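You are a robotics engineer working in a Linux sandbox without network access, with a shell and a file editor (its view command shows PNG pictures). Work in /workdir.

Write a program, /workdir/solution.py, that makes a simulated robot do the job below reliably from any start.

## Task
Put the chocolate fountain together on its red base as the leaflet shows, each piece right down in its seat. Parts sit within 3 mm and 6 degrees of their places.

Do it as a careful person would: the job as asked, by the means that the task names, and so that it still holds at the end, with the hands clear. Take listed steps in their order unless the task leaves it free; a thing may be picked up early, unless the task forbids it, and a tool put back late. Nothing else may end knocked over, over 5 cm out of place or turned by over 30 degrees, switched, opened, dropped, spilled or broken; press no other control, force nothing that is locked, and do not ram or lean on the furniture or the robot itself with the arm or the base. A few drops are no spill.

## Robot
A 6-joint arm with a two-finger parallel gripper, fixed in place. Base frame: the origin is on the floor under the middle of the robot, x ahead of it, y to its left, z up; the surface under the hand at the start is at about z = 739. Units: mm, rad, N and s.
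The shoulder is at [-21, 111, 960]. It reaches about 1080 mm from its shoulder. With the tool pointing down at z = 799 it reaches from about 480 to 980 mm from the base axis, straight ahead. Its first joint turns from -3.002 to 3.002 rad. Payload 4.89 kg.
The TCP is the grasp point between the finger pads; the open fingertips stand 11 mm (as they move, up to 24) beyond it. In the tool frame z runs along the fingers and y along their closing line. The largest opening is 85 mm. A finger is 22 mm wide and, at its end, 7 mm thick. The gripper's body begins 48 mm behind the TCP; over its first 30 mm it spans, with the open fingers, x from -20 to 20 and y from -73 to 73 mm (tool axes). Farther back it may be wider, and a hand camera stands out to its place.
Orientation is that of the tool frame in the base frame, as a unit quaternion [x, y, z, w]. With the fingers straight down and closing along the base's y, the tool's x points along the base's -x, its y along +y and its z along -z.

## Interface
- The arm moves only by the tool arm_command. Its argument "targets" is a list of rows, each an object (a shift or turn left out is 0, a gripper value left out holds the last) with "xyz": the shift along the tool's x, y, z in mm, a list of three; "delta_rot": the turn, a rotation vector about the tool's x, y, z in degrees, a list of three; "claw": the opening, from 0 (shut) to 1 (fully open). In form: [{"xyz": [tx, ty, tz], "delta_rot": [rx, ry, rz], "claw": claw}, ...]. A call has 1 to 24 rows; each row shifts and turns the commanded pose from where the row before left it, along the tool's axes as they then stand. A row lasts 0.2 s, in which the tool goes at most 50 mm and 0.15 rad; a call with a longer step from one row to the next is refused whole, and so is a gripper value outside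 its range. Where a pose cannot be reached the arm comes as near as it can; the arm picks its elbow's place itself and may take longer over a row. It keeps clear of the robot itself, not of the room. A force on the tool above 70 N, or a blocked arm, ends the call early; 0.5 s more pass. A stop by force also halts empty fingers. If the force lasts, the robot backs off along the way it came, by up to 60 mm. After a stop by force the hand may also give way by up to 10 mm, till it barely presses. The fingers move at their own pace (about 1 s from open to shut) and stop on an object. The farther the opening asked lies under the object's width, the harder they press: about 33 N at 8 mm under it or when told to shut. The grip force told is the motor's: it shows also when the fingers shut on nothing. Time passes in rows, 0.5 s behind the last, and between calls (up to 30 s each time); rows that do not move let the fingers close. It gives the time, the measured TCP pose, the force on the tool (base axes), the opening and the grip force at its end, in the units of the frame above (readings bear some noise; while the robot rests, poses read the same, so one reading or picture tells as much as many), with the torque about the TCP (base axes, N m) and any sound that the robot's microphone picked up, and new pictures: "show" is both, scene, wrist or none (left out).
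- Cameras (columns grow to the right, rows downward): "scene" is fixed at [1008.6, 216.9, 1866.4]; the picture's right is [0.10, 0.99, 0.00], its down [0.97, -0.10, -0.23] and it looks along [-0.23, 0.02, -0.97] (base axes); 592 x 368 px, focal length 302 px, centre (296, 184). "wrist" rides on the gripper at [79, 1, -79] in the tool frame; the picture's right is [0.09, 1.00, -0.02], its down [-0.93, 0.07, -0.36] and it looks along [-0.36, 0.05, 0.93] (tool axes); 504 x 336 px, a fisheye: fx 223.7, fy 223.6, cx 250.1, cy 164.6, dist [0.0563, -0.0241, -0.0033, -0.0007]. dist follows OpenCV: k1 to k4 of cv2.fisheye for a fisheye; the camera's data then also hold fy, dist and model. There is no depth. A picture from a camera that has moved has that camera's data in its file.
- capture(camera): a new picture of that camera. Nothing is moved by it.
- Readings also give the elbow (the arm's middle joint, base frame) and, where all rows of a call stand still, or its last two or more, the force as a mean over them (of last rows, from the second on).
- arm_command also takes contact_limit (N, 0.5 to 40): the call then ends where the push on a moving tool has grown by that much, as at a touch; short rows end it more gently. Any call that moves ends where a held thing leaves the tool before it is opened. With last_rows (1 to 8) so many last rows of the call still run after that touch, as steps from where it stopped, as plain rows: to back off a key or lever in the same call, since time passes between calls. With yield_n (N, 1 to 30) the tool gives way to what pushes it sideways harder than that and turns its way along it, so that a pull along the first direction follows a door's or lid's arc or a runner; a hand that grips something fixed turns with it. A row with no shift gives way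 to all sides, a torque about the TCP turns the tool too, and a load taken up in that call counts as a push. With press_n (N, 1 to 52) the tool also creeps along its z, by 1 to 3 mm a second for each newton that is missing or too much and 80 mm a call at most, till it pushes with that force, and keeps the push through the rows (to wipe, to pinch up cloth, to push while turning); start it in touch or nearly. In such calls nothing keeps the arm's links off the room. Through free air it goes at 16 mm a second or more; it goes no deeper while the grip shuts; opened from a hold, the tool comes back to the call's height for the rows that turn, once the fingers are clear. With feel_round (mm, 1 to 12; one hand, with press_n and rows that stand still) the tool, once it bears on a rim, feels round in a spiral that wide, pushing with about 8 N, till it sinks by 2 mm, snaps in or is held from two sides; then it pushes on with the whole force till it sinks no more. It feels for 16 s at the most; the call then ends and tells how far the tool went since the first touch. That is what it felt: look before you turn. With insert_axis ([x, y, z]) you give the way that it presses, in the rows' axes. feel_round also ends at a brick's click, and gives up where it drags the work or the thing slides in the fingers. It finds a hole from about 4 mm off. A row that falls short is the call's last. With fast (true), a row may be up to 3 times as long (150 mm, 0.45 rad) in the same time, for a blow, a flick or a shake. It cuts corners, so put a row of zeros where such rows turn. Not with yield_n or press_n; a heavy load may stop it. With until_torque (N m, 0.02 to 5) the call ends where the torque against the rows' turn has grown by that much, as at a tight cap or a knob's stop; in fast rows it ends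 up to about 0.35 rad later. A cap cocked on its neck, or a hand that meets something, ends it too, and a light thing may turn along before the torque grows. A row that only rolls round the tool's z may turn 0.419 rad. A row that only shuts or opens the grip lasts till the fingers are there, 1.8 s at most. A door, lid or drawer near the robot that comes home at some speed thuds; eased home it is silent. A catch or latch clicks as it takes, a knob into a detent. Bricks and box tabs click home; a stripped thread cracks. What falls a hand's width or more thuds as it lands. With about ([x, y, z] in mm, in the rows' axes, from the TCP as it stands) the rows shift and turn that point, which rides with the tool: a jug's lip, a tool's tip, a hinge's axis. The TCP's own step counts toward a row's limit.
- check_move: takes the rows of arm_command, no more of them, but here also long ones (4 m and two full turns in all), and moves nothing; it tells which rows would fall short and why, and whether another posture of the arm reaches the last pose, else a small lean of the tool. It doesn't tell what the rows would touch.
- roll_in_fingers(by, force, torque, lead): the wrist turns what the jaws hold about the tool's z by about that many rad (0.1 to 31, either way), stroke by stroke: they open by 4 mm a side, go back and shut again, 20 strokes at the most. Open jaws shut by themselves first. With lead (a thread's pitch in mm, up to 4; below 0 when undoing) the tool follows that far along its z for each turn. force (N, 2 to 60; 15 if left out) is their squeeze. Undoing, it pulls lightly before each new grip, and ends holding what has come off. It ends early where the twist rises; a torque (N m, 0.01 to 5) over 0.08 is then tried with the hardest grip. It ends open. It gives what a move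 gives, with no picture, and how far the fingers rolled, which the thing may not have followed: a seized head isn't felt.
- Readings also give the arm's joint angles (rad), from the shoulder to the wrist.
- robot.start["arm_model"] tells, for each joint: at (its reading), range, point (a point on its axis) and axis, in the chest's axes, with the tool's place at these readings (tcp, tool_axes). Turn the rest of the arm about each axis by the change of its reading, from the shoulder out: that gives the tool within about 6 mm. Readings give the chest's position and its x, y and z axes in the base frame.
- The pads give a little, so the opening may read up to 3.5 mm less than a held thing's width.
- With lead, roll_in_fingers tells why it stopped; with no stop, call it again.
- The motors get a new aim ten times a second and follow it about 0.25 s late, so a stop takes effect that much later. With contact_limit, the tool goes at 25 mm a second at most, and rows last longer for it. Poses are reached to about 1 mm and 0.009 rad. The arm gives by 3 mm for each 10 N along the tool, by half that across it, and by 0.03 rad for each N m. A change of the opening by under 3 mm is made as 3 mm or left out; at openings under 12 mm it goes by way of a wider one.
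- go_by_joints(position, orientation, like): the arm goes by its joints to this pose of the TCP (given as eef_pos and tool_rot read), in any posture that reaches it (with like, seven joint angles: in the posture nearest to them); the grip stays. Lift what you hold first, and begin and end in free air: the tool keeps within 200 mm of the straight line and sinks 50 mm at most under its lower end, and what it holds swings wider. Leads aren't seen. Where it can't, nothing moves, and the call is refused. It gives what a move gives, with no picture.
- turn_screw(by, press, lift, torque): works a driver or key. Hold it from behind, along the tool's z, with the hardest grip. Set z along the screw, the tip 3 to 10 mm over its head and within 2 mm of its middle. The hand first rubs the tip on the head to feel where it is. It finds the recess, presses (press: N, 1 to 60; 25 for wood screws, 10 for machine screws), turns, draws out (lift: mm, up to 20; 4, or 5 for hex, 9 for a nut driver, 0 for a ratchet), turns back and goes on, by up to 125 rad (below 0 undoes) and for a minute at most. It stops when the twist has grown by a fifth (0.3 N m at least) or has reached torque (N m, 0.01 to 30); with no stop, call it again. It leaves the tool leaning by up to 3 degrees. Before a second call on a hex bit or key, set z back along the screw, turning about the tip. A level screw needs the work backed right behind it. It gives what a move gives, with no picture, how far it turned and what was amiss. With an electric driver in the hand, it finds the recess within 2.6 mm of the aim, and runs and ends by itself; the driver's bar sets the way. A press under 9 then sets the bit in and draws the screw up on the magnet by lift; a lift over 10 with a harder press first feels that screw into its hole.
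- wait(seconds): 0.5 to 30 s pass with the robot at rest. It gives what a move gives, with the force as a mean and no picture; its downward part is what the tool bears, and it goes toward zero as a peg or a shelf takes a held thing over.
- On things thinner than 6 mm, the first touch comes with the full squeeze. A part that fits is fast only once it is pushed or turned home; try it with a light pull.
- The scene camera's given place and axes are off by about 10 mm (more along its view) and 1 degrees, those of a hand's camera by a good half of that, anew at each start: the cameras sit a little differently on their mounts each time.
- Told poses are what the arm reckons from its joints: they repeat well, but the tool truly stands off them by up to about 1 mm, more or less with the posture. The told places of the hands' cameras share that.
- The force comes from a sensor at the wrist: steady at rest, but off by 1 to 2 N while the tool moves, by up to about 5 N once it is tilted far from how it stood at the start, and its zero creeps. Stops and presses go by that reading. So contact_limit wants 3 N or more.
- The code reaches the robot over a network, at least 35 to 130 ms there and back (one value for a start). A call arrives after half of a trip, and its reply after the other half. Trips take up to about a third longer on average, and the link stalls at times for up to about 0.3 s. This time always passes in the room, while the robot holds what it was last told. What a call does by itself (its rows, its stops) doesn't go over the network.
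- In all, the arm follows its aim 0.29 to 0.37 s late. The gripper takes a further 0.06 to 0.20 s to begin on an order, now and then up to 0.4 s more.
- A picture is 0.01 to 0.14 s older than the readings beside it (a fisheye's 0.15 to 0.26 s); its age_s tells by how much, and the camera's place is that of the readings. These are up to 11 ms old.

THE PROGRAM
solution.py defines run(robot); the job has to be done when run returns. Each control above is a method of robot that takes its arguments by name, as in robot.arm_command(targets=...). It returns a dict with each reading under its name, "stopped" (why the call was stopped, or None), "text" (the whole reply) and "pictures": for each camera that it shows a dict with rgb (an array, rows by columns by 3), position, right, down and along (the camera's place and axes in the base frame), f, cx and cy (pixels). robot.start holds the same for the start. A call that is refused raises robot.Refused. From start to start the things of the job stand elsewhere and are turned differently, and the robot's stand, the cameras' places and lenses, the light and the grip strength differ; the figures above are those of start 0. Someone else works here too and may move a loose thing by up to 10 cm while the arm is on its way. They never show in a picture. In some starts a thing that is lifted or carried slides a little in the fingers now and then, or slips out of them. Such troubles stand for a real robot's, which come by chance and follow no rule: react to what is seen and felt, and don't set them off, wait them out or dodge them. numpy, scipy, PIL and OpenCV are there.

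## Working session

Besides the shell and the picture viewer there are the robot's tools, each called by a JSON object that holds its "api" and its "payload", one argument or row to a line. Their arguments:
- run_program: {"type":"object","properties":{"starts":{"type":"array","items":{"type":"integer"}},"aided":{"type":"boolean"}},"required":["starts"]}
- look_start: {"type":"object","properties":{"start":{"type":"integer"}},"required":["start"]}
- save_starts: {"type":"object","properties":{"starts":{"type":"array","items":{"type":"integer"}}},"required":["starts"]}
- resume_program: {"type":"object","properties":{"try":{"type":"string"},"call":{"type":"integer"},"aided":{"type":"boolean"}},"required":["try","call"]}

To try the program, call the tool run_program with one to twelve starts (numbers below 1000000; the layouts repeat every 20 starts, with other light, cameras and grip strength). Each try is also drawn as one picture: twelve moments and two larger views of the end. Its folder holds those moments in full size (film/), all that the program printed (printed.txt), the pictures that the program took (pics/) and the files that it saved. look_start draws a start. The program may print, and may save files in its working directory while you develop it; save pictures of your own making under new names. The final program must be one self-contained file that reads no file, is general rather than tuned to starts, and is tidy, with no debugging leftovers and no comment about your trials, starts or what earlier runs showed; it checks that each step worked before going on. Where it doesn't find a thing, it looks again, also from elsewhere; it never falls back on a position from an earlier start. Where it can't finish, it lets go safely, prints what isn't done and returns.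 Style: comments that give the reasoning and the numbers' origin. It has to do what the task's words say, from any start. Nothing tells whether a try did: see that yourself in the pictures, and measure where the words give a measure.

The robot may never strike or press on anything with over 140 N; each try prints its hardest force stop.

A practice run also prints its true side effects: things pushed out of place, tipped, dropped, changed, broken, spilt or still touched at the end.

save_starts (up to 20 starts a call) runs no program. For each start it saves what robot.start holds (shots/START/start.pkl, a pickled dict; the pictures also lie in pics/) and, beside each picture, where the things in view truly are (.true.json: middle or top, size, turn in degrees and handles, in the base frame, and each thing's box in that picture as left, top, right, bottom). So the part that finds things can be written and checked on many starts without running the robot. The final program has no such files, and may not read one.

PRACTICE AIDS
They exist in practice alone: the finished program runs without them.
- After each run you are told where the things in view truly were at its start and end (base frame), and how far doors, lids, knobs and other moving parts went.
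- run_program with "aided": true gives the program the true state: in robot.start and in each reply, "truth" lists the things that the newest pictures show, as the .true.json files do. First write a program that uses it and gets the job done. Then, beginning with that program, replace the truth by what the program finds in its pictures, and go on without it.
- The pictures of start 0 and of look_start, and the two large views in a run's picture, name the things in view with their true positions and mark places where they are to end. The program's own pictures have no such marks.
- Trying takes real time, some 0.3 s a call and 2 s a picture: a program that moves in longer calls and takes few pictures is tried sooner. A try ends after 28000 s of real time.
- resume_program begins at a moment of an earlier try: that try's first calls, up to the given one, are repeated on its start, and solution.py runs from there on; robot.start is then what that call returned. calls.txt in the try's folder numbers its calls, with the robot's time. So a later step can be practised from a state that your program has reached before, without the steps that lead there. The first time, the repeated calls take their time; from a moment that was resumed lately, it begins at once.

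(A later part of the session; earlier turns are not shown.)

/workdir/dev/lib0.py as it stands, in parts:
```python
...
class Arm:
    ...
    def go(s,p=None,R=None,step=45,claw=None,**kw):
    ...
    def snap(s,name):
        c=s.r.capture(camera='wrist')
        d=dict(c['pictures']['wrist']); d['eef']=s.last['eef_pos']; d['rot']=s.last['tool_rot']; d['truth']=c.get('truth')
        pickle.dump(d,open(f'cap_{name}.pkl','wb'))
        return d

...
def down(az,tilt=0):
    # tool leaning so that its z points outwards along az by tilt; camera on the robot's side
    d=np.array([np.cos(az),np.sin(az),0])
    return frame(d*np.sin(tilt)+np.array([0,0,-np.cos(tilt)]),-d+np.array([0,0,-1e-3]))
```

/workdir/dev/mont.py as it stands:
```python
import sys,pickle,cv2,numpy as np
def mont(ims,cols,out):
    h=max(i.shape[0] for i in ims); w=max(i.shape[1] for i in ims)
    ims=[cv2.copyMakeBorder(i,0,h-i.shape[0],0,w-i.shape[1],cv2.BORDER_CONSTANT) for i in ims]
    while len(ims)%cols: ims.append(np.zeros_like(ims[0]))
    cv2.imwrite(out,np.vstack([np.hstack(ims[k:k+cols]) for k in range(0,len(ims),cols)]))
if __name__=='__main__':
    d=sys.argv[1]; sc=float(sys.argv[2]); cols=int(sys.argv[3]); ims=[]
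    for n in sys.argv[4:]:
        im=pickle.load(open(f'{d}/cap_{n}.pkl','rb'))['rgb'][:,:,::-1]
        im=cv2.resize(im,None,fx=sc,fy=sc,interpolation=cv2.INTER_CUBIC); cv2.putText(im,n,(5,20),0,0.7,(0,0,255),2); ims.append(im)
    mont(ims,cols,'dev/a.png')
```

View /workdir/runs/004_start1/film.png

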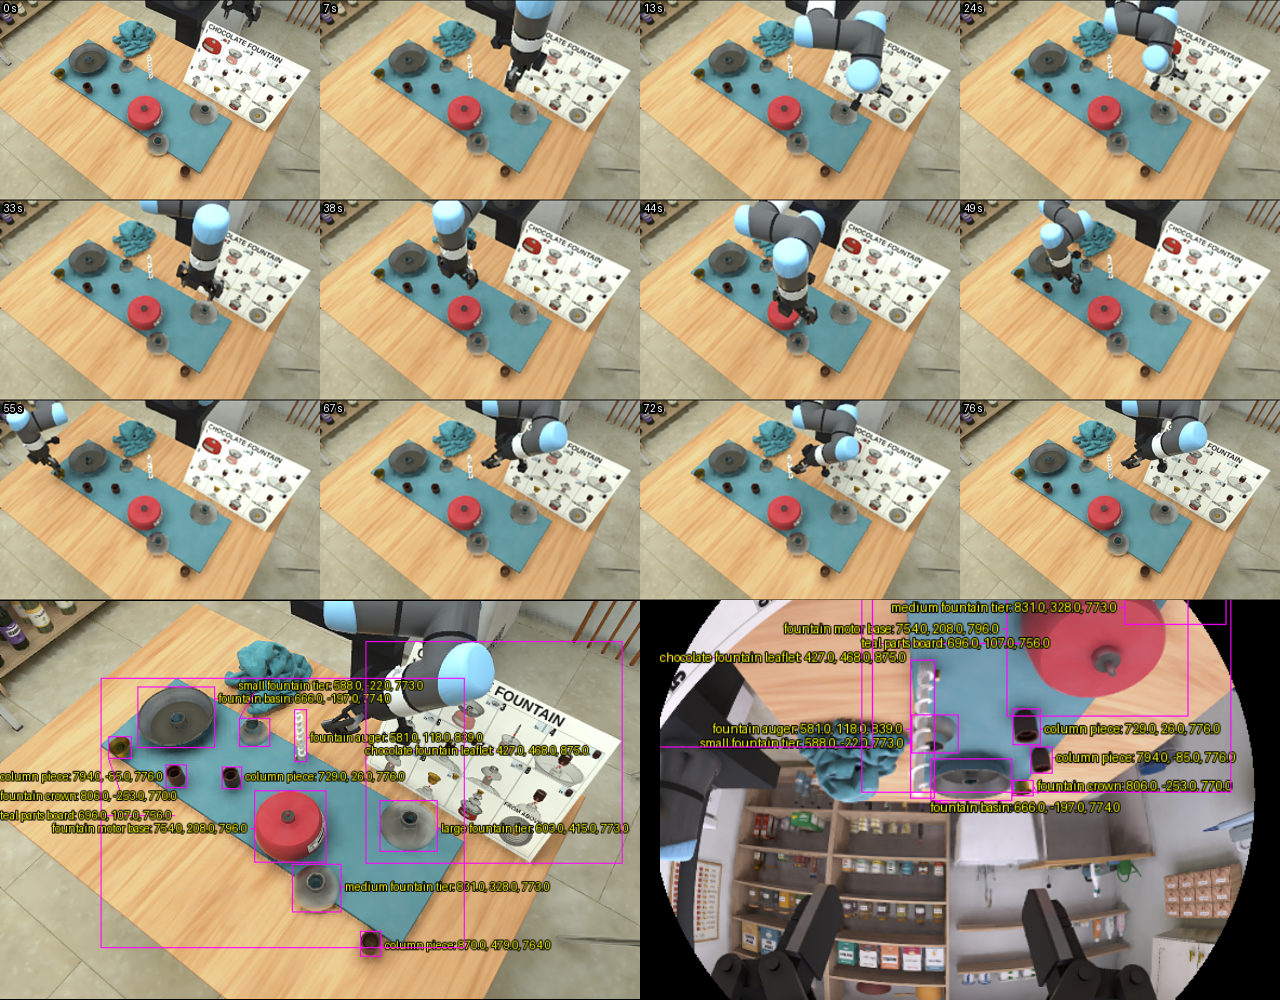

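```bash
cd /workdir; cat > dev/e2.py <<'EOF'
def run(robot):
    a=Arm(robot)
    T=robot.start['truth']
    get=lambda n:[t for t in T if t['name']==n]
    w=robot.start['pictures']['wrist']
    cp=a.R.T@(w['position']-a.p); ca=a.R.T@w['along']
    D=np.radians
    def scene(name):
        c=robot.capture(camera='scene'); d=dict(c['pictures']['scene']); d['eef']=a.last['eef_pos']; d['rot']=a.last['tool_rot']; d['truth']=c.get('truth')
        pickle.dump(d,open(f'cap_{name}.pkl','wb'))
    def shot(p,R,name):
        a.go(p,R); a.last=robot.wait(seconds=0.5); a.snap(name)
    a.go([a.p[0],a.p[1],1120]); a.go([850,300,1180],down(D(112)))
    scene('hand_side')
    a.go([850,300,1180],down(D(22)),claw=0.42); robot.wait(seconds=1)
    scene('hand_front')
    a.go([850,300,1180],down(D(-70)),claw=1)
    a.go([850,300,1180],down(D(-155)))
    scene('hand_back')
    a.go([800,200,1100],down(D(0)))
    def orbit(n,nm,idx,views):
        t=get(n)[idx]; c=np.array(t['centre']); c[2]=t['foot_top_z'][1]
        for k,(az,th,back,up) in enumerate(views):
            R=down(D(az),D(th)); d=np.array([np.cos(D(az)),np.sin(D(az)),0])
            p=c-d*back+[0,0,up]
            if k==0 or np.linalg.norm(R-a.R)>0.01:
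                a.go([a.p[0],a.p[1],990]); a.go([p[0],p[1],990],R)
            shot(p,R,f'{nm}{k}')
        a.go([a.p[0],a.p[1],1000])
    orbit('fountain motor base','base',0,[(0,0,-40,130),(90,0,-60,60),(90,40,70,20),(90,40,-10,25),(170,0,-40,80),(170,40,80,-10),(20,0,-70,40),(-90,0,-20,80)])
    orbit('fountain basin','basin',0,[(0,0,-70,50),(0,0,-70,5),(90,20,0,60),(90,40,90,25)])
    orbit('fountain crown','crown',0,[(90,0,-75,10),(90,35,0,60),(90,35,-20,15)])
    orbit('small fountain tier','S',0,[(160,0,-75,20),(160,35,0,60),(160,35,-20,20)])
    orbit('column piece','col',1,[(60,0,-75,10),(-60,35,0,60),(-60,35,-20,15)])
    orbit('medium fountain tier','M',0,[(-80,0,-75,15),(-80,35,0,60),(-80,35,-10,15)])
    orbit('large fountain tier','L',0,[(-90,0,-75,15),(-90,35,0,60),(-90,35,-10,15)])
    # take the medium tier by its hub and show its underside
    t=get('medium fountain tier')[0]; c=np.array(t['centre']); c[2]=t['foot_top_z'][1]
    a.go(c+[0,0,150],down(D(20)),claw=0.65); a.go(c+[0,0,12]); a.go(claw=0); print(a.last['text']); a.snap('Mheld0')
    a.go([850,280,1100]); a.snap('Mheld1')
    a.go([1050,370,1250],down(D(20),D(40))); scene('Mside')
    a.go([1080,380,1300],down(D(20),D(75))); scene('Mund1')
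    a.go([1000,350,1300],down(D(20),D(110))); scene('Mund2')
    a.go([850,280,1100],down(D(20)))
    a.go(c+[0,0,150]); a.go(c+[0,0,13]); a.go(claw=0.7); a.go(c+[0,0,150])
EOF
cat dev/lib0.py dev/e2.py > solution.py
```

```text
(no output)
```

{"api": "run_program", "payload": {
  "starts": [13],
  "aided": true
}}

```text
start 13: the program ran to its end; ended at 208 s after 155 calls; force stops 0; side effects: none; picture: runs/005_start13/film.png
truly, at the start (base frame, mm): fountain motor base middle [736.0, -35.0, 794.0], turned 83.0 degrees; fountain basin middle [613.0, -319.0, 772.0], turned -40.0 degrees; fountain auger middle [579.0, 25.0, 836.0], turned 50.0 degrees; column piece middle [695.0, -201.0, 774.0], turned 118.0 degrees; large fountain tier middle [697.0, 353.0, 771.0], turned -63.0 degrees; column piece middle [850.0, 304.0, 774.0], turned 117.0 degrees; medium fountain tier middle [779.0, 155.0, 771.0], turned -1.0 degrees; column piece middle [803.0, -229.0, 763.0], turned 115.0 degrees; small fountain tier middle [576.0, -149.0, 771.0], turned -127.0 degrees; fountain crown middle [799.0, -317.0, 757.0], turned 135.0 degrees; chocolate fountain leaflet middle [457.0, 319.0, 875.0], turned 81.0 degrees; teal parts board middle [677.0, -13.0, 755.0], turned 80.0 degrees
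truly, at the end (base frame, mm): fountain motor base middle [736.0, -35.0, 794.0], turned 83.0 degrees; fountain basin middle [658.0, -330.0, 772.0], turned -34.0 degrees; fountain auger middle [579.0, 25.0, 836.0], turned 50.0 degrees; column piece middle [695.0, -201.0, 774.0], turned 118.0 degrees; large fountain tier middle [697.0, 353.0, 771.0], turned -63.0 degrees; column piece middle [850.0, 304.0, 774.0], turned 117.0 degrees; medium fountain tier middle [779.0, 155.0, 771.0], turned -1.0 degrees; column piece middle [803.0, -229.0, 763.0], turned 115.0 degrees; small fountain tier middle [581.0, -151.0, 771.0], turned -127.0 degrees; fountain crown middle [799.0, -317.0, 757.0], turned 135.0 degrees; teal parts board middle [677.0, -13.0, 755.0], turned 80.0 degrees
.26] F [1.3, -2.8, -1.4] w 85.3 t 160.2
go [697. 278. 990.] err [  35.1 -155.1   67.1] [-18.84 -21.95  -0.25] F [1.1, -1.4, -1.0] w 85.3 t 161.9
go [697. 278. 804.] err [ 103.7 -213.5   89.9] [-18.67 -21.78  -0.33] F [0.5, -1.8, -0.3] w 85.3 t 163.6
go [697. 278. 990.] err [  35.9 -155.1   65.7] [-18.75 -21.86  -0.33] F [0.9, -1.5, -0.6] w 85.3 t 167.3
go [697. 353. 990.] err [  40.3 -159.1   42.6] [-18.74 -22.19  -0.13] F [0.7, -2.6, -1.7] w 85.3 t 169.2
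go [697. 353. 849.] err [  91.8 -202.9   61.1] [-18.63 -22.13  -0.23] F [0.7, -2.4, -1.7] w 85.3 t 171.6
go [697. 343. 804.] err [ 107.3 -216.6   69.1] [-18.63 -22.13  -0.23] F [1.1, -2.9, -1.4] w 85.3 t 173.8
go [ 697.  343. 1000.] err [  36.4 -155.5   45.1] [-18.82 -22.11  -0.15] F [0.9, -2.3, -2.4] w 85.3 t 177.5
go [779. 155. 939.] err [  40.7 -159.8  141.5] [-18.72 -21.88  -0.14] F [0.5, -1.7, -1.0] w 55.1 t 181.2
go [779. 155. 801.] err [  91.1 -203.7  158.6] [-18.84 -21.9   -0.25] F [1.3, -1.8, -0.6] w 55.1 t 182.7
go [779. 155. 801.] err [  91.  -203.7  158.3] [-18.7  -22.    -0.25] F [1.2, -2.0, -0.3] w 0.0 t 184.4
time: 184.4
eef_pos: [870.0, -48.7, 959.3]
tool_rot: [-0.166, 0.954, -0.192, 0.159]
ft_force: [1.2, -2.0, -0.3]
mean force: [1.19, -2.07, -0.4]
torque: [0.27, 0.14, 0.03]
grip_width: 0.0
finger_force: 29.7
joint angles: [-0.148, 0.668, 0.0, 1.337, 2.44, 1.831, -0.552]
elbow: [321.0, -32.1, 1293.9]
joints allow a turn about the tool's z of: [3.491, -2.443]
chest position: [0.0, -0.0, 960.2]
chest axes: [[1.0, 0.0, 0.0], [0.0, 1.0, 0.0], [0.0, 0.0, 1.0]]
go [ 850.  280. 1100.] err [ -15.  -112.2  108.2] [-18.84 -21.9   -0.25] F [1.0, -2.0, -0.7] w 0.0 t 186.8
go [1050.  370. 1250.] err [-111.7  -91.4   93.6] [-21.57 -13.49  -2.11] F [1.3, -1.6, 0.3] w 0.0 t 188.5
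go [1080.  380. 1300.] err [-122.5  -73.3   93.3] [-21.64 -13.51  -2.06] F [0.2, -1.6, 1.7] w 0.0 t 190.3
go [1000.  350. 1300.] err [-122.8  -71.8   84.9] [-21.72 -13.74  -1.96] F [-0.7, -0.3, 2.3] w 0.0 t 195.6
go [ 850.  280. 1100.] err [ -79.4 -142.5   94.3] [-21.63 -13.67  -2.27] F [0.7, -0.9, -1.5] w 0.0 t 201.0
go [779. 155. 939.] err [ -51.8 -194.2  138.2] [-21.52 -13.65  -2.27] F [1.2, -1.3, -0.6] w 0.0 t 202.7
go [779. 155. 802.] err [ -20.9 -245.1  151.9] [-21.54 -13.53  -2.16] F [1.0, -1.5, -1.1] w 0.0 t 204.2
go [779. 155. 802.] err [ -20.8 -244.9  151.5] [-21.66 -13.68  -2.25] F [0.6, -1.2, -0.7] w 60.0 t 206.1
go [779. 155. 939.] err [ -51.2 -193.8  138.6] [-21.66 -13.68  -2.25] F [0.6, -2.0, -1.1] w 60.0 t 207.7
```

```bash
cd /workdir; grep '^go' runs/005_start13/printed.txt | cut -c1-130 | sed -n '38,62p'; python3 - <<'EOF'
import pickle,cv2,numpy as np,sys
sys.path.insert(0,'dev')
from mont import mont
from scipy.spatial.transform import Rotation as Rot
ims=[]
for n in ['hand_side','hand_front','hand_back']:
    d=pickle.load(open(f'runs/005_start13/cap_{n}.pkl','rb'))
    R=Rot.from_quat(d['rot']).as_matrix(); p=np.array(d['eef'])
    def pr(q):
        v=p+R@np.array(q)-d['position']; z=v@d['along']; return np.array([d['cx']+d['f']*(v@d['right'])/z,d['cy']+d['f']*(v@d['down'])/z])
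    S=3
    im=cv2.resize(d['rgb'][:,:,::-1],None,fx=S,fy=S,interpolation=cv2.INTER_CUBIC)
    im=(255*(im/255.)**0.6).astype(np.uint8)
    for q in [(0,0,0),(78,-6,-76),(0,0,-48),(0,0,-78),(0,0,-142)]:
        cv2.circle(im,tuple((pr(q)*S).astype(int)),3,(0,0,255),-1)
    c=(pr((0,0,-60))*S).astype(int); print(c)
    ims.append(im[max(0,c[1]-300):c[1]+250,max(0,c[0]-280):c[0]+280])
mont(ims,3,'dev/a.png')
EOF
```

```text
go [ 613. -409.  990.] err [-214.7   67.8  -56.9] [ -5.41 -18.76 -10.48] F [0.2, 1.1, 1.3] w 85.3 t 88.5
go [ 613. -409.  816.] err [-160.9   47.   -44.7] [ -5.05 -18.18 -10.34] F [-2.4, 3.4, 11.2] w 85.5 t 90.0
go [ 613. -409. 1000.] err [-217.8   69.   -57.4] [ -5.59 -18.88 -10.6 ] F [0.4, 0.7, 1.4] w 85.3 t 92.8
go [ 613. -409.  990.] err [-214.6   67.6  -56.9] [ -5.34 -18.83 -10.5 ] F [-0.2, 0.6, 2.0] w 85.3 t 93.7
go [ 799. -242.  990.] err [-195.3   34.4   -5.8] [ -5.38 -18.75 -10.44] F [0.8, -1.0, 0.0] w 85.3 t 95.6
go [ 799. -242.  782.] err [-130.6    9.5    6.8] [ -5.3  -18.5  -10.51] F [1.3, 0.0, 1.6] w 86.1 t 97.3
go [ 799. -242.  990.] err [-195.6   33.7   -6.1] [ -5.38 -18.92 -10.52] F [1.2, -1.3, -0.8] w 85.3 t 100.1
go [ 799. -317.  990.] err [-209.9   36.2   -2.6] [ -5.17 -18.73 -10.27] F [0.5, 0.6, 1.4] w 85.3 t 102.7
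go [ 799. -317.  832.] err [-160.    16.8    7.1] [ -5.5  -18.81 -10.55] F [0.3, 0.6, 1.6] w 85.3 t 105.1
go [ 799. -297.  787.] err [-142.     9.9    9.9] [ -5.58 -18.64 -10.32] F [0.4, -2.2, 4.7] w 85.5 t 107.3
go [ 799. -297. 1000.] err [-209.7   36.3   -3.6] [ -5.58 -18.89 -10.57] F [0.3, 0.2, 0.6] w 85.3 t 110.1
go [ 799. -297.  990.] err [-206.1   35.2   -2.3] [ -5.4  -18.77 -10.45] F [0.5, 0.2, 1.7] w 85.3 t 111.0
go [ 505.5 -123.3  990. ] err [-78.22  15.45 -77.4 ] [  7.34 -13.92 -29.58] F [0.3, -1.0, 0.1] w 85.3 t 113.3
go [ 505.5 -123.3  809. ] err [-32.72  23.45 -59.5 ] [  5.57 -13.26 -29.57] F [-7.8, -4.6, 37.0] w 81.5 t 115.0
go [ 505.5 -123.3  990. ] err [-78.62  15.95 -77.4 ] [  7.48 -13.84 -29.74] F [0.5, -0.7, 0.2] w 85.3 t 117.9
go [ 576. -149.  990.] err [-142.4   36.8  -76.9] [-11.58 -39.55 -32.74] F [0.4, -0.4, 0.1] w 85.3 t 118.8
go [ 576. -149.  849.] err [-65.3 -13.3 -43.1] [-11.45 -39.45 -32.77] F [0.7, -0.3, 0.3] w 85.3 t 120.3
go [ 557.2 -142.2  809. ] err [-33.01 -20.54 -40.6 ] [-10.72 -40.67 -32.66] F [-5.2, 5.3, 20.4] w 86.4 t 122.3
go [ 557.2 -142.2 1000. ] err [-136.71   47.26  -92.  ] [-11.65 -39.89 -32.77] F [0.9, -0.1, -0.1] w 85.3 t 125.1
go [ 557.2 -142.2  990. ] err [-131.71   43.66  -89.1 ] [-11.55 -39.57 -32.64] F [0.7, -0.7, 0.8] w 85.3 t 126.0
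go [887.5 369.  990. ] err [  29.4  -185.35  131.6 ] [-11.51 -39.69 -32.88] F [0.5, -2.1, -0.9] w 85.3 t 129.7
go [887.5 369.  805. ] err [ 130.8  -251.95  177.2 ] [-11.4  -39.64 -32.89] F [0.8, -2.4, -0.5] w 85.3 t 131.4
go [887.5 369.  990. ] err [  29.5  -185.45  132.  ] [-11.34 -39.72 -32.77] F [1.8, -1.8, -0.7] w 85.3 t 134.2
go [850. 304. 990.] err [  26.2 -146.8  114.9] [-18.94 -22.03  -0.06] F [1.3, -2.7, -1.2] w 85.3 t 137.3
go [850. 304. 855.] err [  75.5 -189.5  131.7] [-18.82 -21.91  -0.12] F [0.7, -2.9, -0.9] w 85.3 t 138.6
[1170  140]
[1170  139]
[1166  140]
```

View /workdir/dev/a.png

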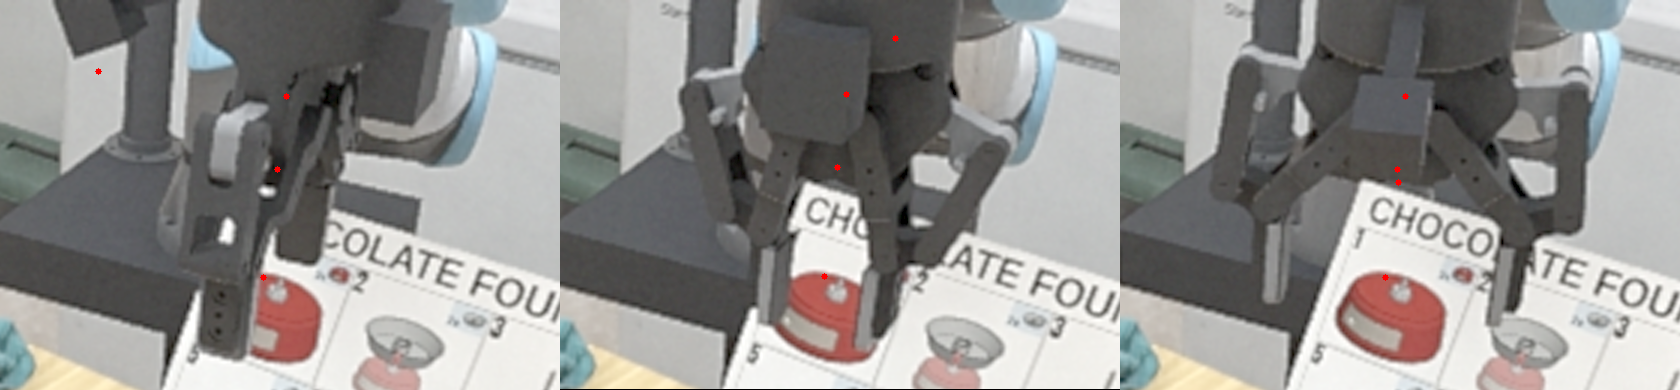

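```bash
cd /workdir; grep '^go' runs/005_start13/printed.txt | cut -c1-110 | sed -n '14,37p'
```

```text
go [ 736. -105.  990.] err [-110.5   19.5  -13.6] [ 0.1  -0.09 -7.8 ] F [-0.4, 1.4, 1.7] w 85.3 t 35.4
go [ 736. -105.  854.] err [-110.1   18.7  -13.2] [ 0.03 -0.17 -7.83] F [-0.1, 1.6, 2.0] w 85.3 t 37.8
go [736. -25. 859.] err [-98.6  18.2 -12.4] [ 0.03 -0.02 -7.77] F [-0.1, 1.4, 2.1] w 85.3 t 40.0
go [736. -25. 990.] err [-99.   18.  -12.1] [ 0.03 -0.17 -7.83] F [-0.3, 1.4, 1.3] w 85.3 t 42.4
go [696.6 -28.1 990. ] err [-97.61  24.15 -12.6 ] [ 0.27  0.44 -9.81] F [0.4, -0.1, 0.0] w 85.3 t 45.3
go [696.6 -28.1 914. ] err [-98.41  25.15 -12.4 ] [ 0.72  0.28 -9.81] F [0.7, -0.5, -0.1] w 85.3 t 46.4
go [696.6 -28.1 990. ] err [-98.21  24.25 -12.4 ] [ 0.71  0.17 -9.81] F [0.4, -0.5, -0.6] w 85.3 t 48.6
go [814.8 -48.9 990. ] err [-158.78   27.09  -13.1 ] [ -5.38 -18.71 -10.54] F [0.1, 1.0, 0.2] w 85.3 t 50.0
go [814.8 -48.9 824. ] err [-106.48    7.69   -1.  ] [ -4.98 -18.74 -10.44] F [-3.2, 2.5, 7.2] w 85.5 t 51.6
go [814.8 -48.9 990. ] err [-159.18   27.39  -13.2 ] [ -5.39 -18.82 -10.54] F [0.2, 0.8, -0.2] w 85.3 t 54.1
go [801.8 -11.1 990. ] err [-150.48   28.06  -19.7 ] [ -5.34 -18.87 -10.81] F [0.7, -1.5, -0.1] w 85.3 t 58.6
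go [801.8 -11.1 874. ] err [-114.48   14.56  -13.7 ] [ -5.34 -18.86 -10.58] F [0.6, -0.9, -0.4] w 85.3 t 60.0
go [801.8 -11.1 990. ] err [-150.98   27.86  -19.7 ] [ -5.32 -18.97 -10.58] F [1.0, -0.9, -0.3] w 85.3 t 62.6
go [736. -55. 990.] err [-154.7   40.4  -38.2] [ -5.22 -18.93 -10.52] F [1.1, -0.7, -0.3] w 85.3 t 66.1
go [736. -55. 914.] err [-130.9   30.8  -34.3] [ -5.14 -18.67 -10.44] F [0.8, -1.2, -0.1] w 85.3 t 67.2
go [ 736.  -55. 1000.] err [-157.2   41.1  -39.1] [ -5.22 -18.91 -10.43] F [0.2, -1.1, -0.4] w 85.3 t 69.4
go [736. -55. 990.] err [-154.3   40.   -38.5] [ -5.22 -18.75 -10.44] F [0.9, -0.9, 0.0] w 85.3 t 70.3
go [ 683. -319.  990.] err [-202.1   54.   -39.9] [ -5.31 -18.69 -10.61] F [0.8, -0.4, -0.6] w 85.3 t 73.4
go [ 683. -319.  841.] err [-156.    36.6  -30.5] [ -5.42 -18.69 -10.73] F [0.1, -1.0, -0.1] w 85.3 t 74.9
go [ 683. -319.  796.] err [-142.4   31.7  -26.5] [ -5.31 -18.69 -10.61] F [-2.7, 1.4, 7.2] w 86.1 t 76.9
go [ 683. -319.  990.] err [-202.3   55.   -39.6] [ -5.42 -18.8  -10.73] F [0.6, -1.2, -0.6] w 85.3 t 79.7
go [ 613. -319.  990.] err [-197.5   66.   -62.7] [ -5.46 -18.94 -10.46] F [0.5, -0.5, 1.1] w 85.3 t 82.9
go [ 613. -319.  851.] err [-153.9   48.9  -54.3] [ -5.38 -18.73 -10.26] F [0.1, -0.6, 1.4] w 85.3 t 84.4
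go [ 613. -319.  990.] err [-197.    65.9  -62.2] [ -5.62 -18.97 -10.3 ] F [0.6, -0.2, -0.2] w 85.3 t 87.0
```

```bash
cd /workdir; grep '^go' runs/005_start13/printed.txt | cut -c1-110 | sed -n '1,14p'; grep -v '^go' runs/005_start13/printed.txt | head -5
```

```text
go [ 530.   299.6 1120. ] err [-0.1  0.1  0. ] [0. 0. 0.] F [0.2, -0.1, -0.6] w 85.3 t 1.3
go [ 850.  300. 1180.] err [-55.1  -0.7 -11.7] [ -0.19  -0.29 -19.  ] F [0.4, 0.3, -0.3] w 85.3 t 4.4
go [ 850.  300. 1180.] err [-55.6  -0.8 -11.3] [  0.04  -0.23 -19.02] F [0.4, 0.0, -0.2] w 36.0 t 7.6
go [ 850.  300. 1180.] err [-55.9  -0.7 -12.1] [ -0.16  -0.03 -19.03] F [0.4, -0.1, -0.2] w 85.3 t 12.5
go [ 850.  300. 1180.] err [-54.8  -1.5 -11.7] [ 0.45  0.1  -7.98] F [0.2, 0.0, 0.2] w 85.3 t 15.2
go [ 800.  200. 1100.] err [-67.8   6.5 -11.5] [ 0.11  0.   -8.02] F [0.4, 0.3, 0.2] w 85.3 t 19.9
go [800. 200. 990.] err [-68.3   7.  -11.7] [ 0.11  0.11 -8.14] F [0.5, -0.1, 0.4] w 85.3 t 21.2
go [776. -35. 990.] err [-100.5   12.3  -12.6] [ 0.34  0.   -8.15] F [0.6, 0.1, 0.3] w 85.3 t 23.1
go [776. -35. 964.] err [-100.2   12.4  -12.7] [ 0.11  0.11 -8.15] F [0.1, -0.4, 0.1] w 85.3 t 24.0
go [776. -35. 990.] err [-100.3   12.3  -12.8] [ 0.11  0.   -8.15] F [-0.1, -0.2, -0.4] w 85.3 t 26.0
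go [736.  25. 990.] err [-92.1  17.7 -12.8] [-0.   -0.16 -7.87] F [0.4, -0.6, -0.1] w 85.3 t 29.1
go [736.  25. 894.] err [-91.7  17.7 -13.1] [ 0.08 -0.08 -8.03] F [0.8, -0.4, 0.5] w 85.3 t 30.4
go [736.  25. 990.] err [-92.4  17.3 -12.7] [ 0.08 -0.08 -8.03] F [0.8, 0.2, -0.1] w 85.3 t 32.8
go [ 736. -105.  990.] err [-110.5   19.5  -13.6] [ 0.1  -0.09 -7.8 ] F [-0.4, 1.4, 1.7] w 85.3 t 35.4
time: 184.4
eef_pos: [870.0, -48.7, 959.3]
tool_rot: [-0.166, 0.954, -0.192, 0.159]
ft_force: [1.2, -2.0, -0.3]
mean force: [1.19, -2.07, -0.4]
```

```bash
cd /workdir; cat > dev/lib0.py <<'EOF'
import numpy as np, cv2, pickle
from scipy.spatial.transform import Rotation as Rot
D=np.radians
def unit(v):
    v=np.asarray(v,float); return v/np.linalg.norm(v)
def turn(v): return Rot.from_rotvec(v).as_matrix()

class Arm:
    def __init__(s, robot):
        s.r=robot; s.last=robot.start
    @property
    def p(s): return np.array(s.last['eef_pos'],float)
    @property
    def R(s): return Rot.from_quat(s.last['tool_rot']).as_matrix()
    def rows(s,p,R,step=45,astep=0.14):
        p0=s.p; R0=s.R
        rv=Rot.from_matrix(R0.T@R).as_rotvec()
        n=max(1,int(np.ceil(max(np.linalg.norm(p-p0)/step,np.linalg.norm(rv)/astep))))
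        out=[]; Rc=R0
        for i in range(n):
            out.append({'xyz':(Rc.T@(p-p0)/n).tolist(),'delta_rot':np.degrees(rv/n).tolist()})
            Rc=Rc@Rot.from_rotvec(rv/n).as_matrix()
        return out
    def go(s,p=None,R=None,step=45,claw=None,v=False,**kw):
        p=s.p if p is None else np.asarray(p,float); R=s.R if R is None else R
        c=s.r.check_move(targets=s.rows(p,R,1000,3))['text']
        if 'every row' not in c:
            print('UNREACH',p.round(),c); return False
        rows=s.rows(p,R,step)
        if claw is not None: rows[0]['claw']=claw
        for i in range(0,len(rows),24):
            s.last=s.r.arm_command(targets=rows[i:i+24],**kw)
            if s.last['stopped']:
                print('STOP',s.last['stopped'],s.p,s.last['ft_force']); return False
        if v or np.linalg.norm(s.p-p)>2 or np.linalg.norm(s.last['ft_force'])>6:
            print('go',p.round(1),'err',(s.p-p).round(2),np.degrees(Rot.from_matrix(s.R@R.T).as_rotvec()).round(2),'F',s.last['ft_force'],'w',s.last['grip_width'],'t',s.last['time'])
        return True
    def claw(s,c):
        s.last=s.r.arm_command(targets=[{'claw':c}]); print('claw',c,s.last['grip_width'],s.last['finger_force'],s.last['ft_force'])
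    def wait(s,t=0.5):
        s.last=s.r.wait(seconds=t); return s.last
    def snap(s,name,cam='wrist'):
        s.wait()
        c=s.r.capture(camera=cam)
        d=dict(c['pictures'][cam]); d['eef']=s.last['eef_pos']; d['rot']=s.last['tool_rot']; d['truth']=c.get('truth'); d['width']=s.last['grip_width']
        pickle.dump(d,open(f'cap_{name}.pkl','wb'))
        return d

def frame(z,x):
    z=unit(z); x=np.asarray(x,float); x=unit(x-z*(x@z)); return np.column_stack([x,np.cross(z,x),z])
def down(az,tilt=0):
    d=np.array([np.cos(az),np.sin(az),0]); up=np.array([0,0,1.])
    return frame(d*np.sin(tilt)-up*np.cos(tilt),-d*np.cos(tilt)-up*np.sin(tilt))
EOF
cat > dev/e2.py <<'EOF'
def run(robot):
    a=Arm(robot)
    T=robot.start['truth']
    def get(n):
        return [t for t in T if t['name']==n]
    a.go([a.p[0],a.p[1],1100]); a.go([750,200,1080],down(D(36)))
    R=down(D(36),D(40)); a.go([980,240,1070],R)
    a.snap('hand_front','scene')
    a.go(R=R@turn([0,0,D(90)])); a.snap('hand_side','scene')
    a.claw(0.42); a.go(R=R); a.snap('hand_front2','scene')
    a.go(R=R@turn([0,0,D(-90)])); a.snap('hand_side2','scene')
    a.go([780,100,1030],down(D(0)),claw=1)
    def orbit(n,nm,idx,views):
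        nonlocal T
        T=robot.capture(camera='scene')['truth']+T
        t=get(n)[idx]; c=np.array(t['centre']); c[2]=t['foot_top_z'][1]
        for k,(az,th,back,up) in enumerate(views):
            R=down(D(az),D(th)); d=np.array([np.cos(D(az)),np.sin(D(az)),0])
            p=c-d*back+[0,0,up]
            if k==0 or np.linalg.norm(R-a.R)>0.05:
                a.go([a.p[0],a.p[1],980])
                if not a.go([p[0],p[1],980],R): continue
            if a.go(p,R): a.snap(f'{nm}{k}')
        a.go([a.p[0],a.p[1],980])
    orbit('fountain motor base','base',0,[(0,0,-40,130),(90,0,-60,60),(90,40,70,20),(90,40,-10,25),(160,0,-40,80),(20,0,-70,40),(-90,0,-20,80),(-90,40,20,20)])
    orbit('fountain basin','basin',0,[(0,0,-70,50),(0,0,-70,18),(90,20,0,60),(90,40,100,30)])
    orbit('fountain crown','crown',0,[(90,0,-75,28),(90,35,0,60),(90,35,-20,15)])
    orbit('small fountain tier','S',0,[(130,0,-75,30),(130,35,0,60),(130,35,-20,30)])
    a.go(R=down(0))
    orbit('column piece','col',1,[(60,0,-75,10),(-60,35,0,60),(-60,35,-20,15)])
    orbit('medium fountain tier','M',0,[(-20,0,-75,15),(-80,35,0,60),(-80,35,-10,15)])
    orbit('large fountain tier','L',0,[(-90,0,-75,15),(-90,35,0,60),(-90,35,-10,15)])
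    t=get('medium fountain tier')[0]; c=np.array(t['centre']); c[2]=t['foot_top_z'][1]
    a.go(c+[0,0,150],down(D(20)),claw=0.65); a.go(c+[0,0,12]); a.snap('Mpre'); a.claw(0); a.snap('Mheld0')
    a.go([800,200,1000]); a.snap('Mheld1'); print(a.last['text'])
    a.go([980,240,1090],down(D(36),D(40))); a.snap('Mside','scene')
    a.go([1050,290,1170],down(D(36),D(75))); a.snap('Mund1','scene')
    a.go([1080,320,1210],down(D(36),D(100))); a.snap('Mund2','scene')
    a.go([800,200,1000],down(D(20)))
    a.go(c+[0,0,150]); a.go(c+[0,0,13]); a.claw(0.7); a.go(c+[0,0,150])
EOF
cat dev/lib0.py dev/e2.py > solution.py
```

```text
(no output)
```

{"api": "run_program", "payload": {
  "starts": [13],
  "aided": true
}}

```text
start 13: the program ran to its end; ended at 204 s after 262 calls; force stops 0; side effects: none; picture: runs/006_start13/film.png
truly, at the start (base frame, mm): fountain motor base middle [736.0, -35.0, 794.0], turned 83.0 degrees; fountain basin middle [613.0, -319.0, 772.0], turned -40.0 degrees; fountain auger middle [579.0, 25.0, 836.0], turned 50.0 degrees; column piece middle [695.0, -201.0, 774.0], turned 118.0 degrees; large fountain tier middle [697.0, 353.0, 771.0], turned -63.0 degrees; column piece middle [850.0, 304.0, 774.0], turned 117.0 degrees; medium fountain tier middle [779.0, 155.0, 771.0], turned -1.0 degrees; column piece middle [803.0, -229.0, 763.0], turned 115.0 degrees; small fountain tier middle [576.0, -149.0, 771.0], turned -127.0 degrees; fountain crown middle [799.0, -317.0, 757.0], turned 135.0 degrees; chocolate fountain leaflet middle [457.0, 319.0, 875.0], turned 81.0 degrees; teal parts board middle [677.0, -13.0, 755.0], turned 80.0 degrees
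truly, at the end (base frame, mm): fountain motor base middle [736.0, -35.0, 794.0], turned 83.0 degrees; fountain basin middle [613.0, -319.0, 772.0], turned -40.0 degrees; fountain auger middle [579.0, 25.0, 836.0], turned 50.0 degrees; column piece middle [695.0, -201.0, 774.0], turned 118.0 degrees; large fountain tier middle [697.0, 353.0, 771.0], turned -63.0 degrees; column piece middle [850.0, 304.0, 774.0], turned 117.0 degrees; medium fountain tier middle [779.0, 155.0, 771.0], turned -1.0 degrees; column piece middle [855.0, -166.0, 763.0], turned 117.0 degrees; small fountain tier middle [576.0, -149.0, 771.0], turned -127.0 degrees; fountain crown middle [799.0, -317.0, 757.0], turned 135.0 degrees; teal parts board middle [677.0, -13.0, 755.0], turned 80.0 degrees; chocolate fountain leaflet middle [457.0, 319.0, 875.0], turned 81.0 degrees
go [ 980.  240. 1070.] err [-1.1  0.6  2.4] [-0.17 -0.28  0.11] F [0.0, -0.2, 1.1] w 85.3 t 5.0
claw 0.42 36.0 0.1 [-0.1, 0.0, 1.4]
UNREACH [888. 369. 980.] would fall short: row 1 (row 1: joint 3 at its end (1 is at the shoulder); short by 24.0 mm and 0.035 rad; no clear posture reaches the last pose from here; it does with the tool turned by [0.454, -0.262, 0.0] rad about the base axes)
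go [780.5 144.8 980. ] err [-1.5  1.5  0.4] [-0.24 -0.23  0.15] F [0.5, -2.0, -1.9] w 85.3 t 159.6
claw 0 36.0 36.8 [0.1, 0.4, 0.8]
time: 188.3
eef_pos: [800.3, 200.0, 1000.0]
tool_rot: [-0.173, 0.985, 0.001, 0.0]
ft_force: [0.0, -0.4, -1.5]
mean force: [0.24, -0.35, -1.43]
torque: [0.07, 0.0, -0.03]
grip_width: 36.0
finger_force: 37.4
joint angles: [0.087, 0.677, 0.0, 1.021, 1.696, 1.569, -0.26]
elbow: [323.9, 30.0, 1290.9]
chest position: [-0.0, -0.1, 960.0]
chest axes: [[1.0, 0.0, 0.0], [0.0, 1.0, 0.0], [0.0, 0.0, 1.0]]
UNREACH [1080.  320. 1210.] would fall short: row 1 (row 1: joint 3 at its end (1 is at the shoulder); short by 33.0 mm and 0.244 rad; no clear posture reaches the last pose from here)
claw 0.7 60.0 0.1 [0.7, -0.3, -0.1]
```

```bash
cd /workdir; python3 - <<'EOF'
import pickle,cv2,numpy as np,sys
sys.path.insert(0,'dev')
from mont import mont
from scipy.spatial.transform import Rotation as Rot
ims=[]
for n in ['hand_side','hand_front2','hand_side2','Mside','Mund1','Mund2']:
    try: d=pickle.load(open(f'runs/006_start13/cap_{n}.pkl','rb'))
    except Exception as e: print(e); continue
    R=Rot.from_quat(d['rot']).as_matrix(); p=np.array(d['eef'])
    def pr(q):
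        v=p+R@np.array(q)-d['position']; z=v@d['along']; return np.array([d['cx']+d['f']*(v@d['right'])/z,d['cy']+d['f']*(v@d['down'])/z])
    S=2.5
    im=cv2.resize(d['rgb'][:,:,::-1],None,fx=S,fy=S,interpolation=cv2.INTER_CUBIC)
    im=(255*(im/255.)**0.6).astype(np.uint8)
    if 'hand' in n:
      for u in range(-100,101,20):
        for z in range(-160,41,20):
            q=(0,u,z) if 'front' in n else (u,0,z)
            cv2.circle(im,tuple((pr(q)*S).astype(int)),3 if u==0 and z==0 else 1,(0,0,255),-1)
    c=(pr((0,0,-60 if 'hand' in n else 0))*S).astype(int)
    ims.append(im[max(0,c[1]-280):c[1]+250,max(0,c[0]-280):c[0]+280])
mont(ims,3,'dev/a.png')
EOF
```

```text
(no output)
```

View /workdir/dev/a.png

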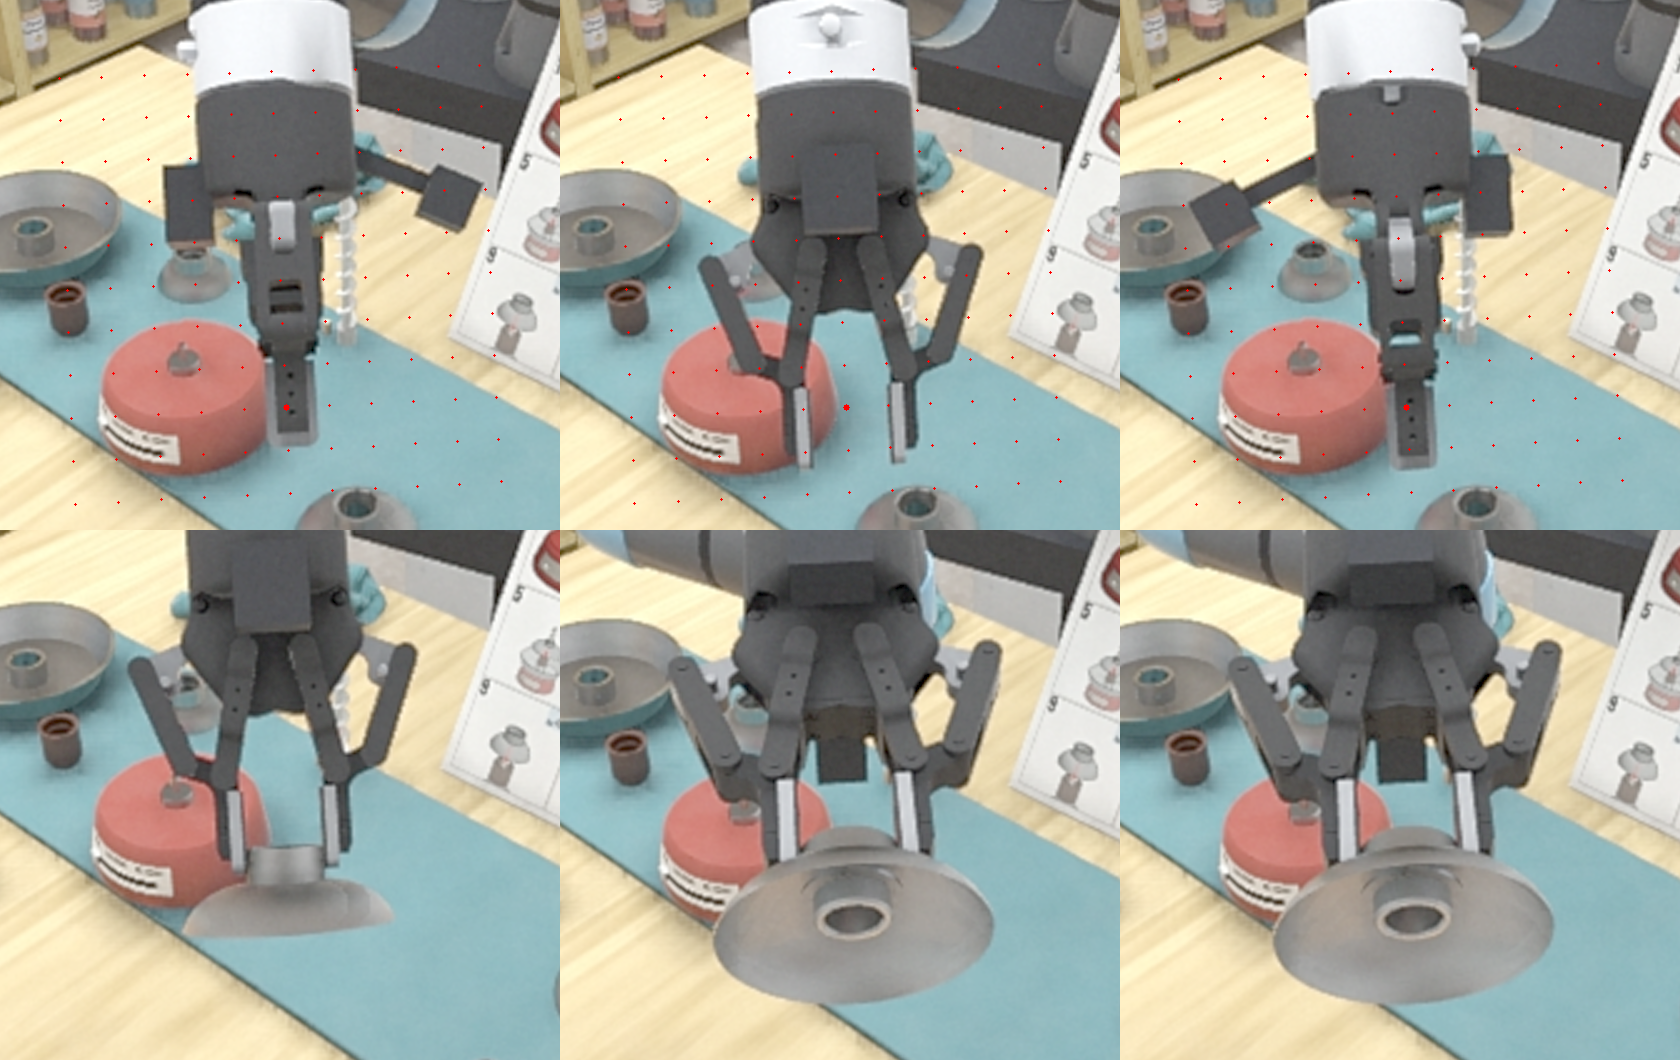

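```bash
cd /workdir; python3 dev/mont.py runs/006_start13 1.1 3 base2 base3 base7 basin1 basin3 crown1 crown2 S2 col1 col2 M2 L2
```

```text
(no output)
```

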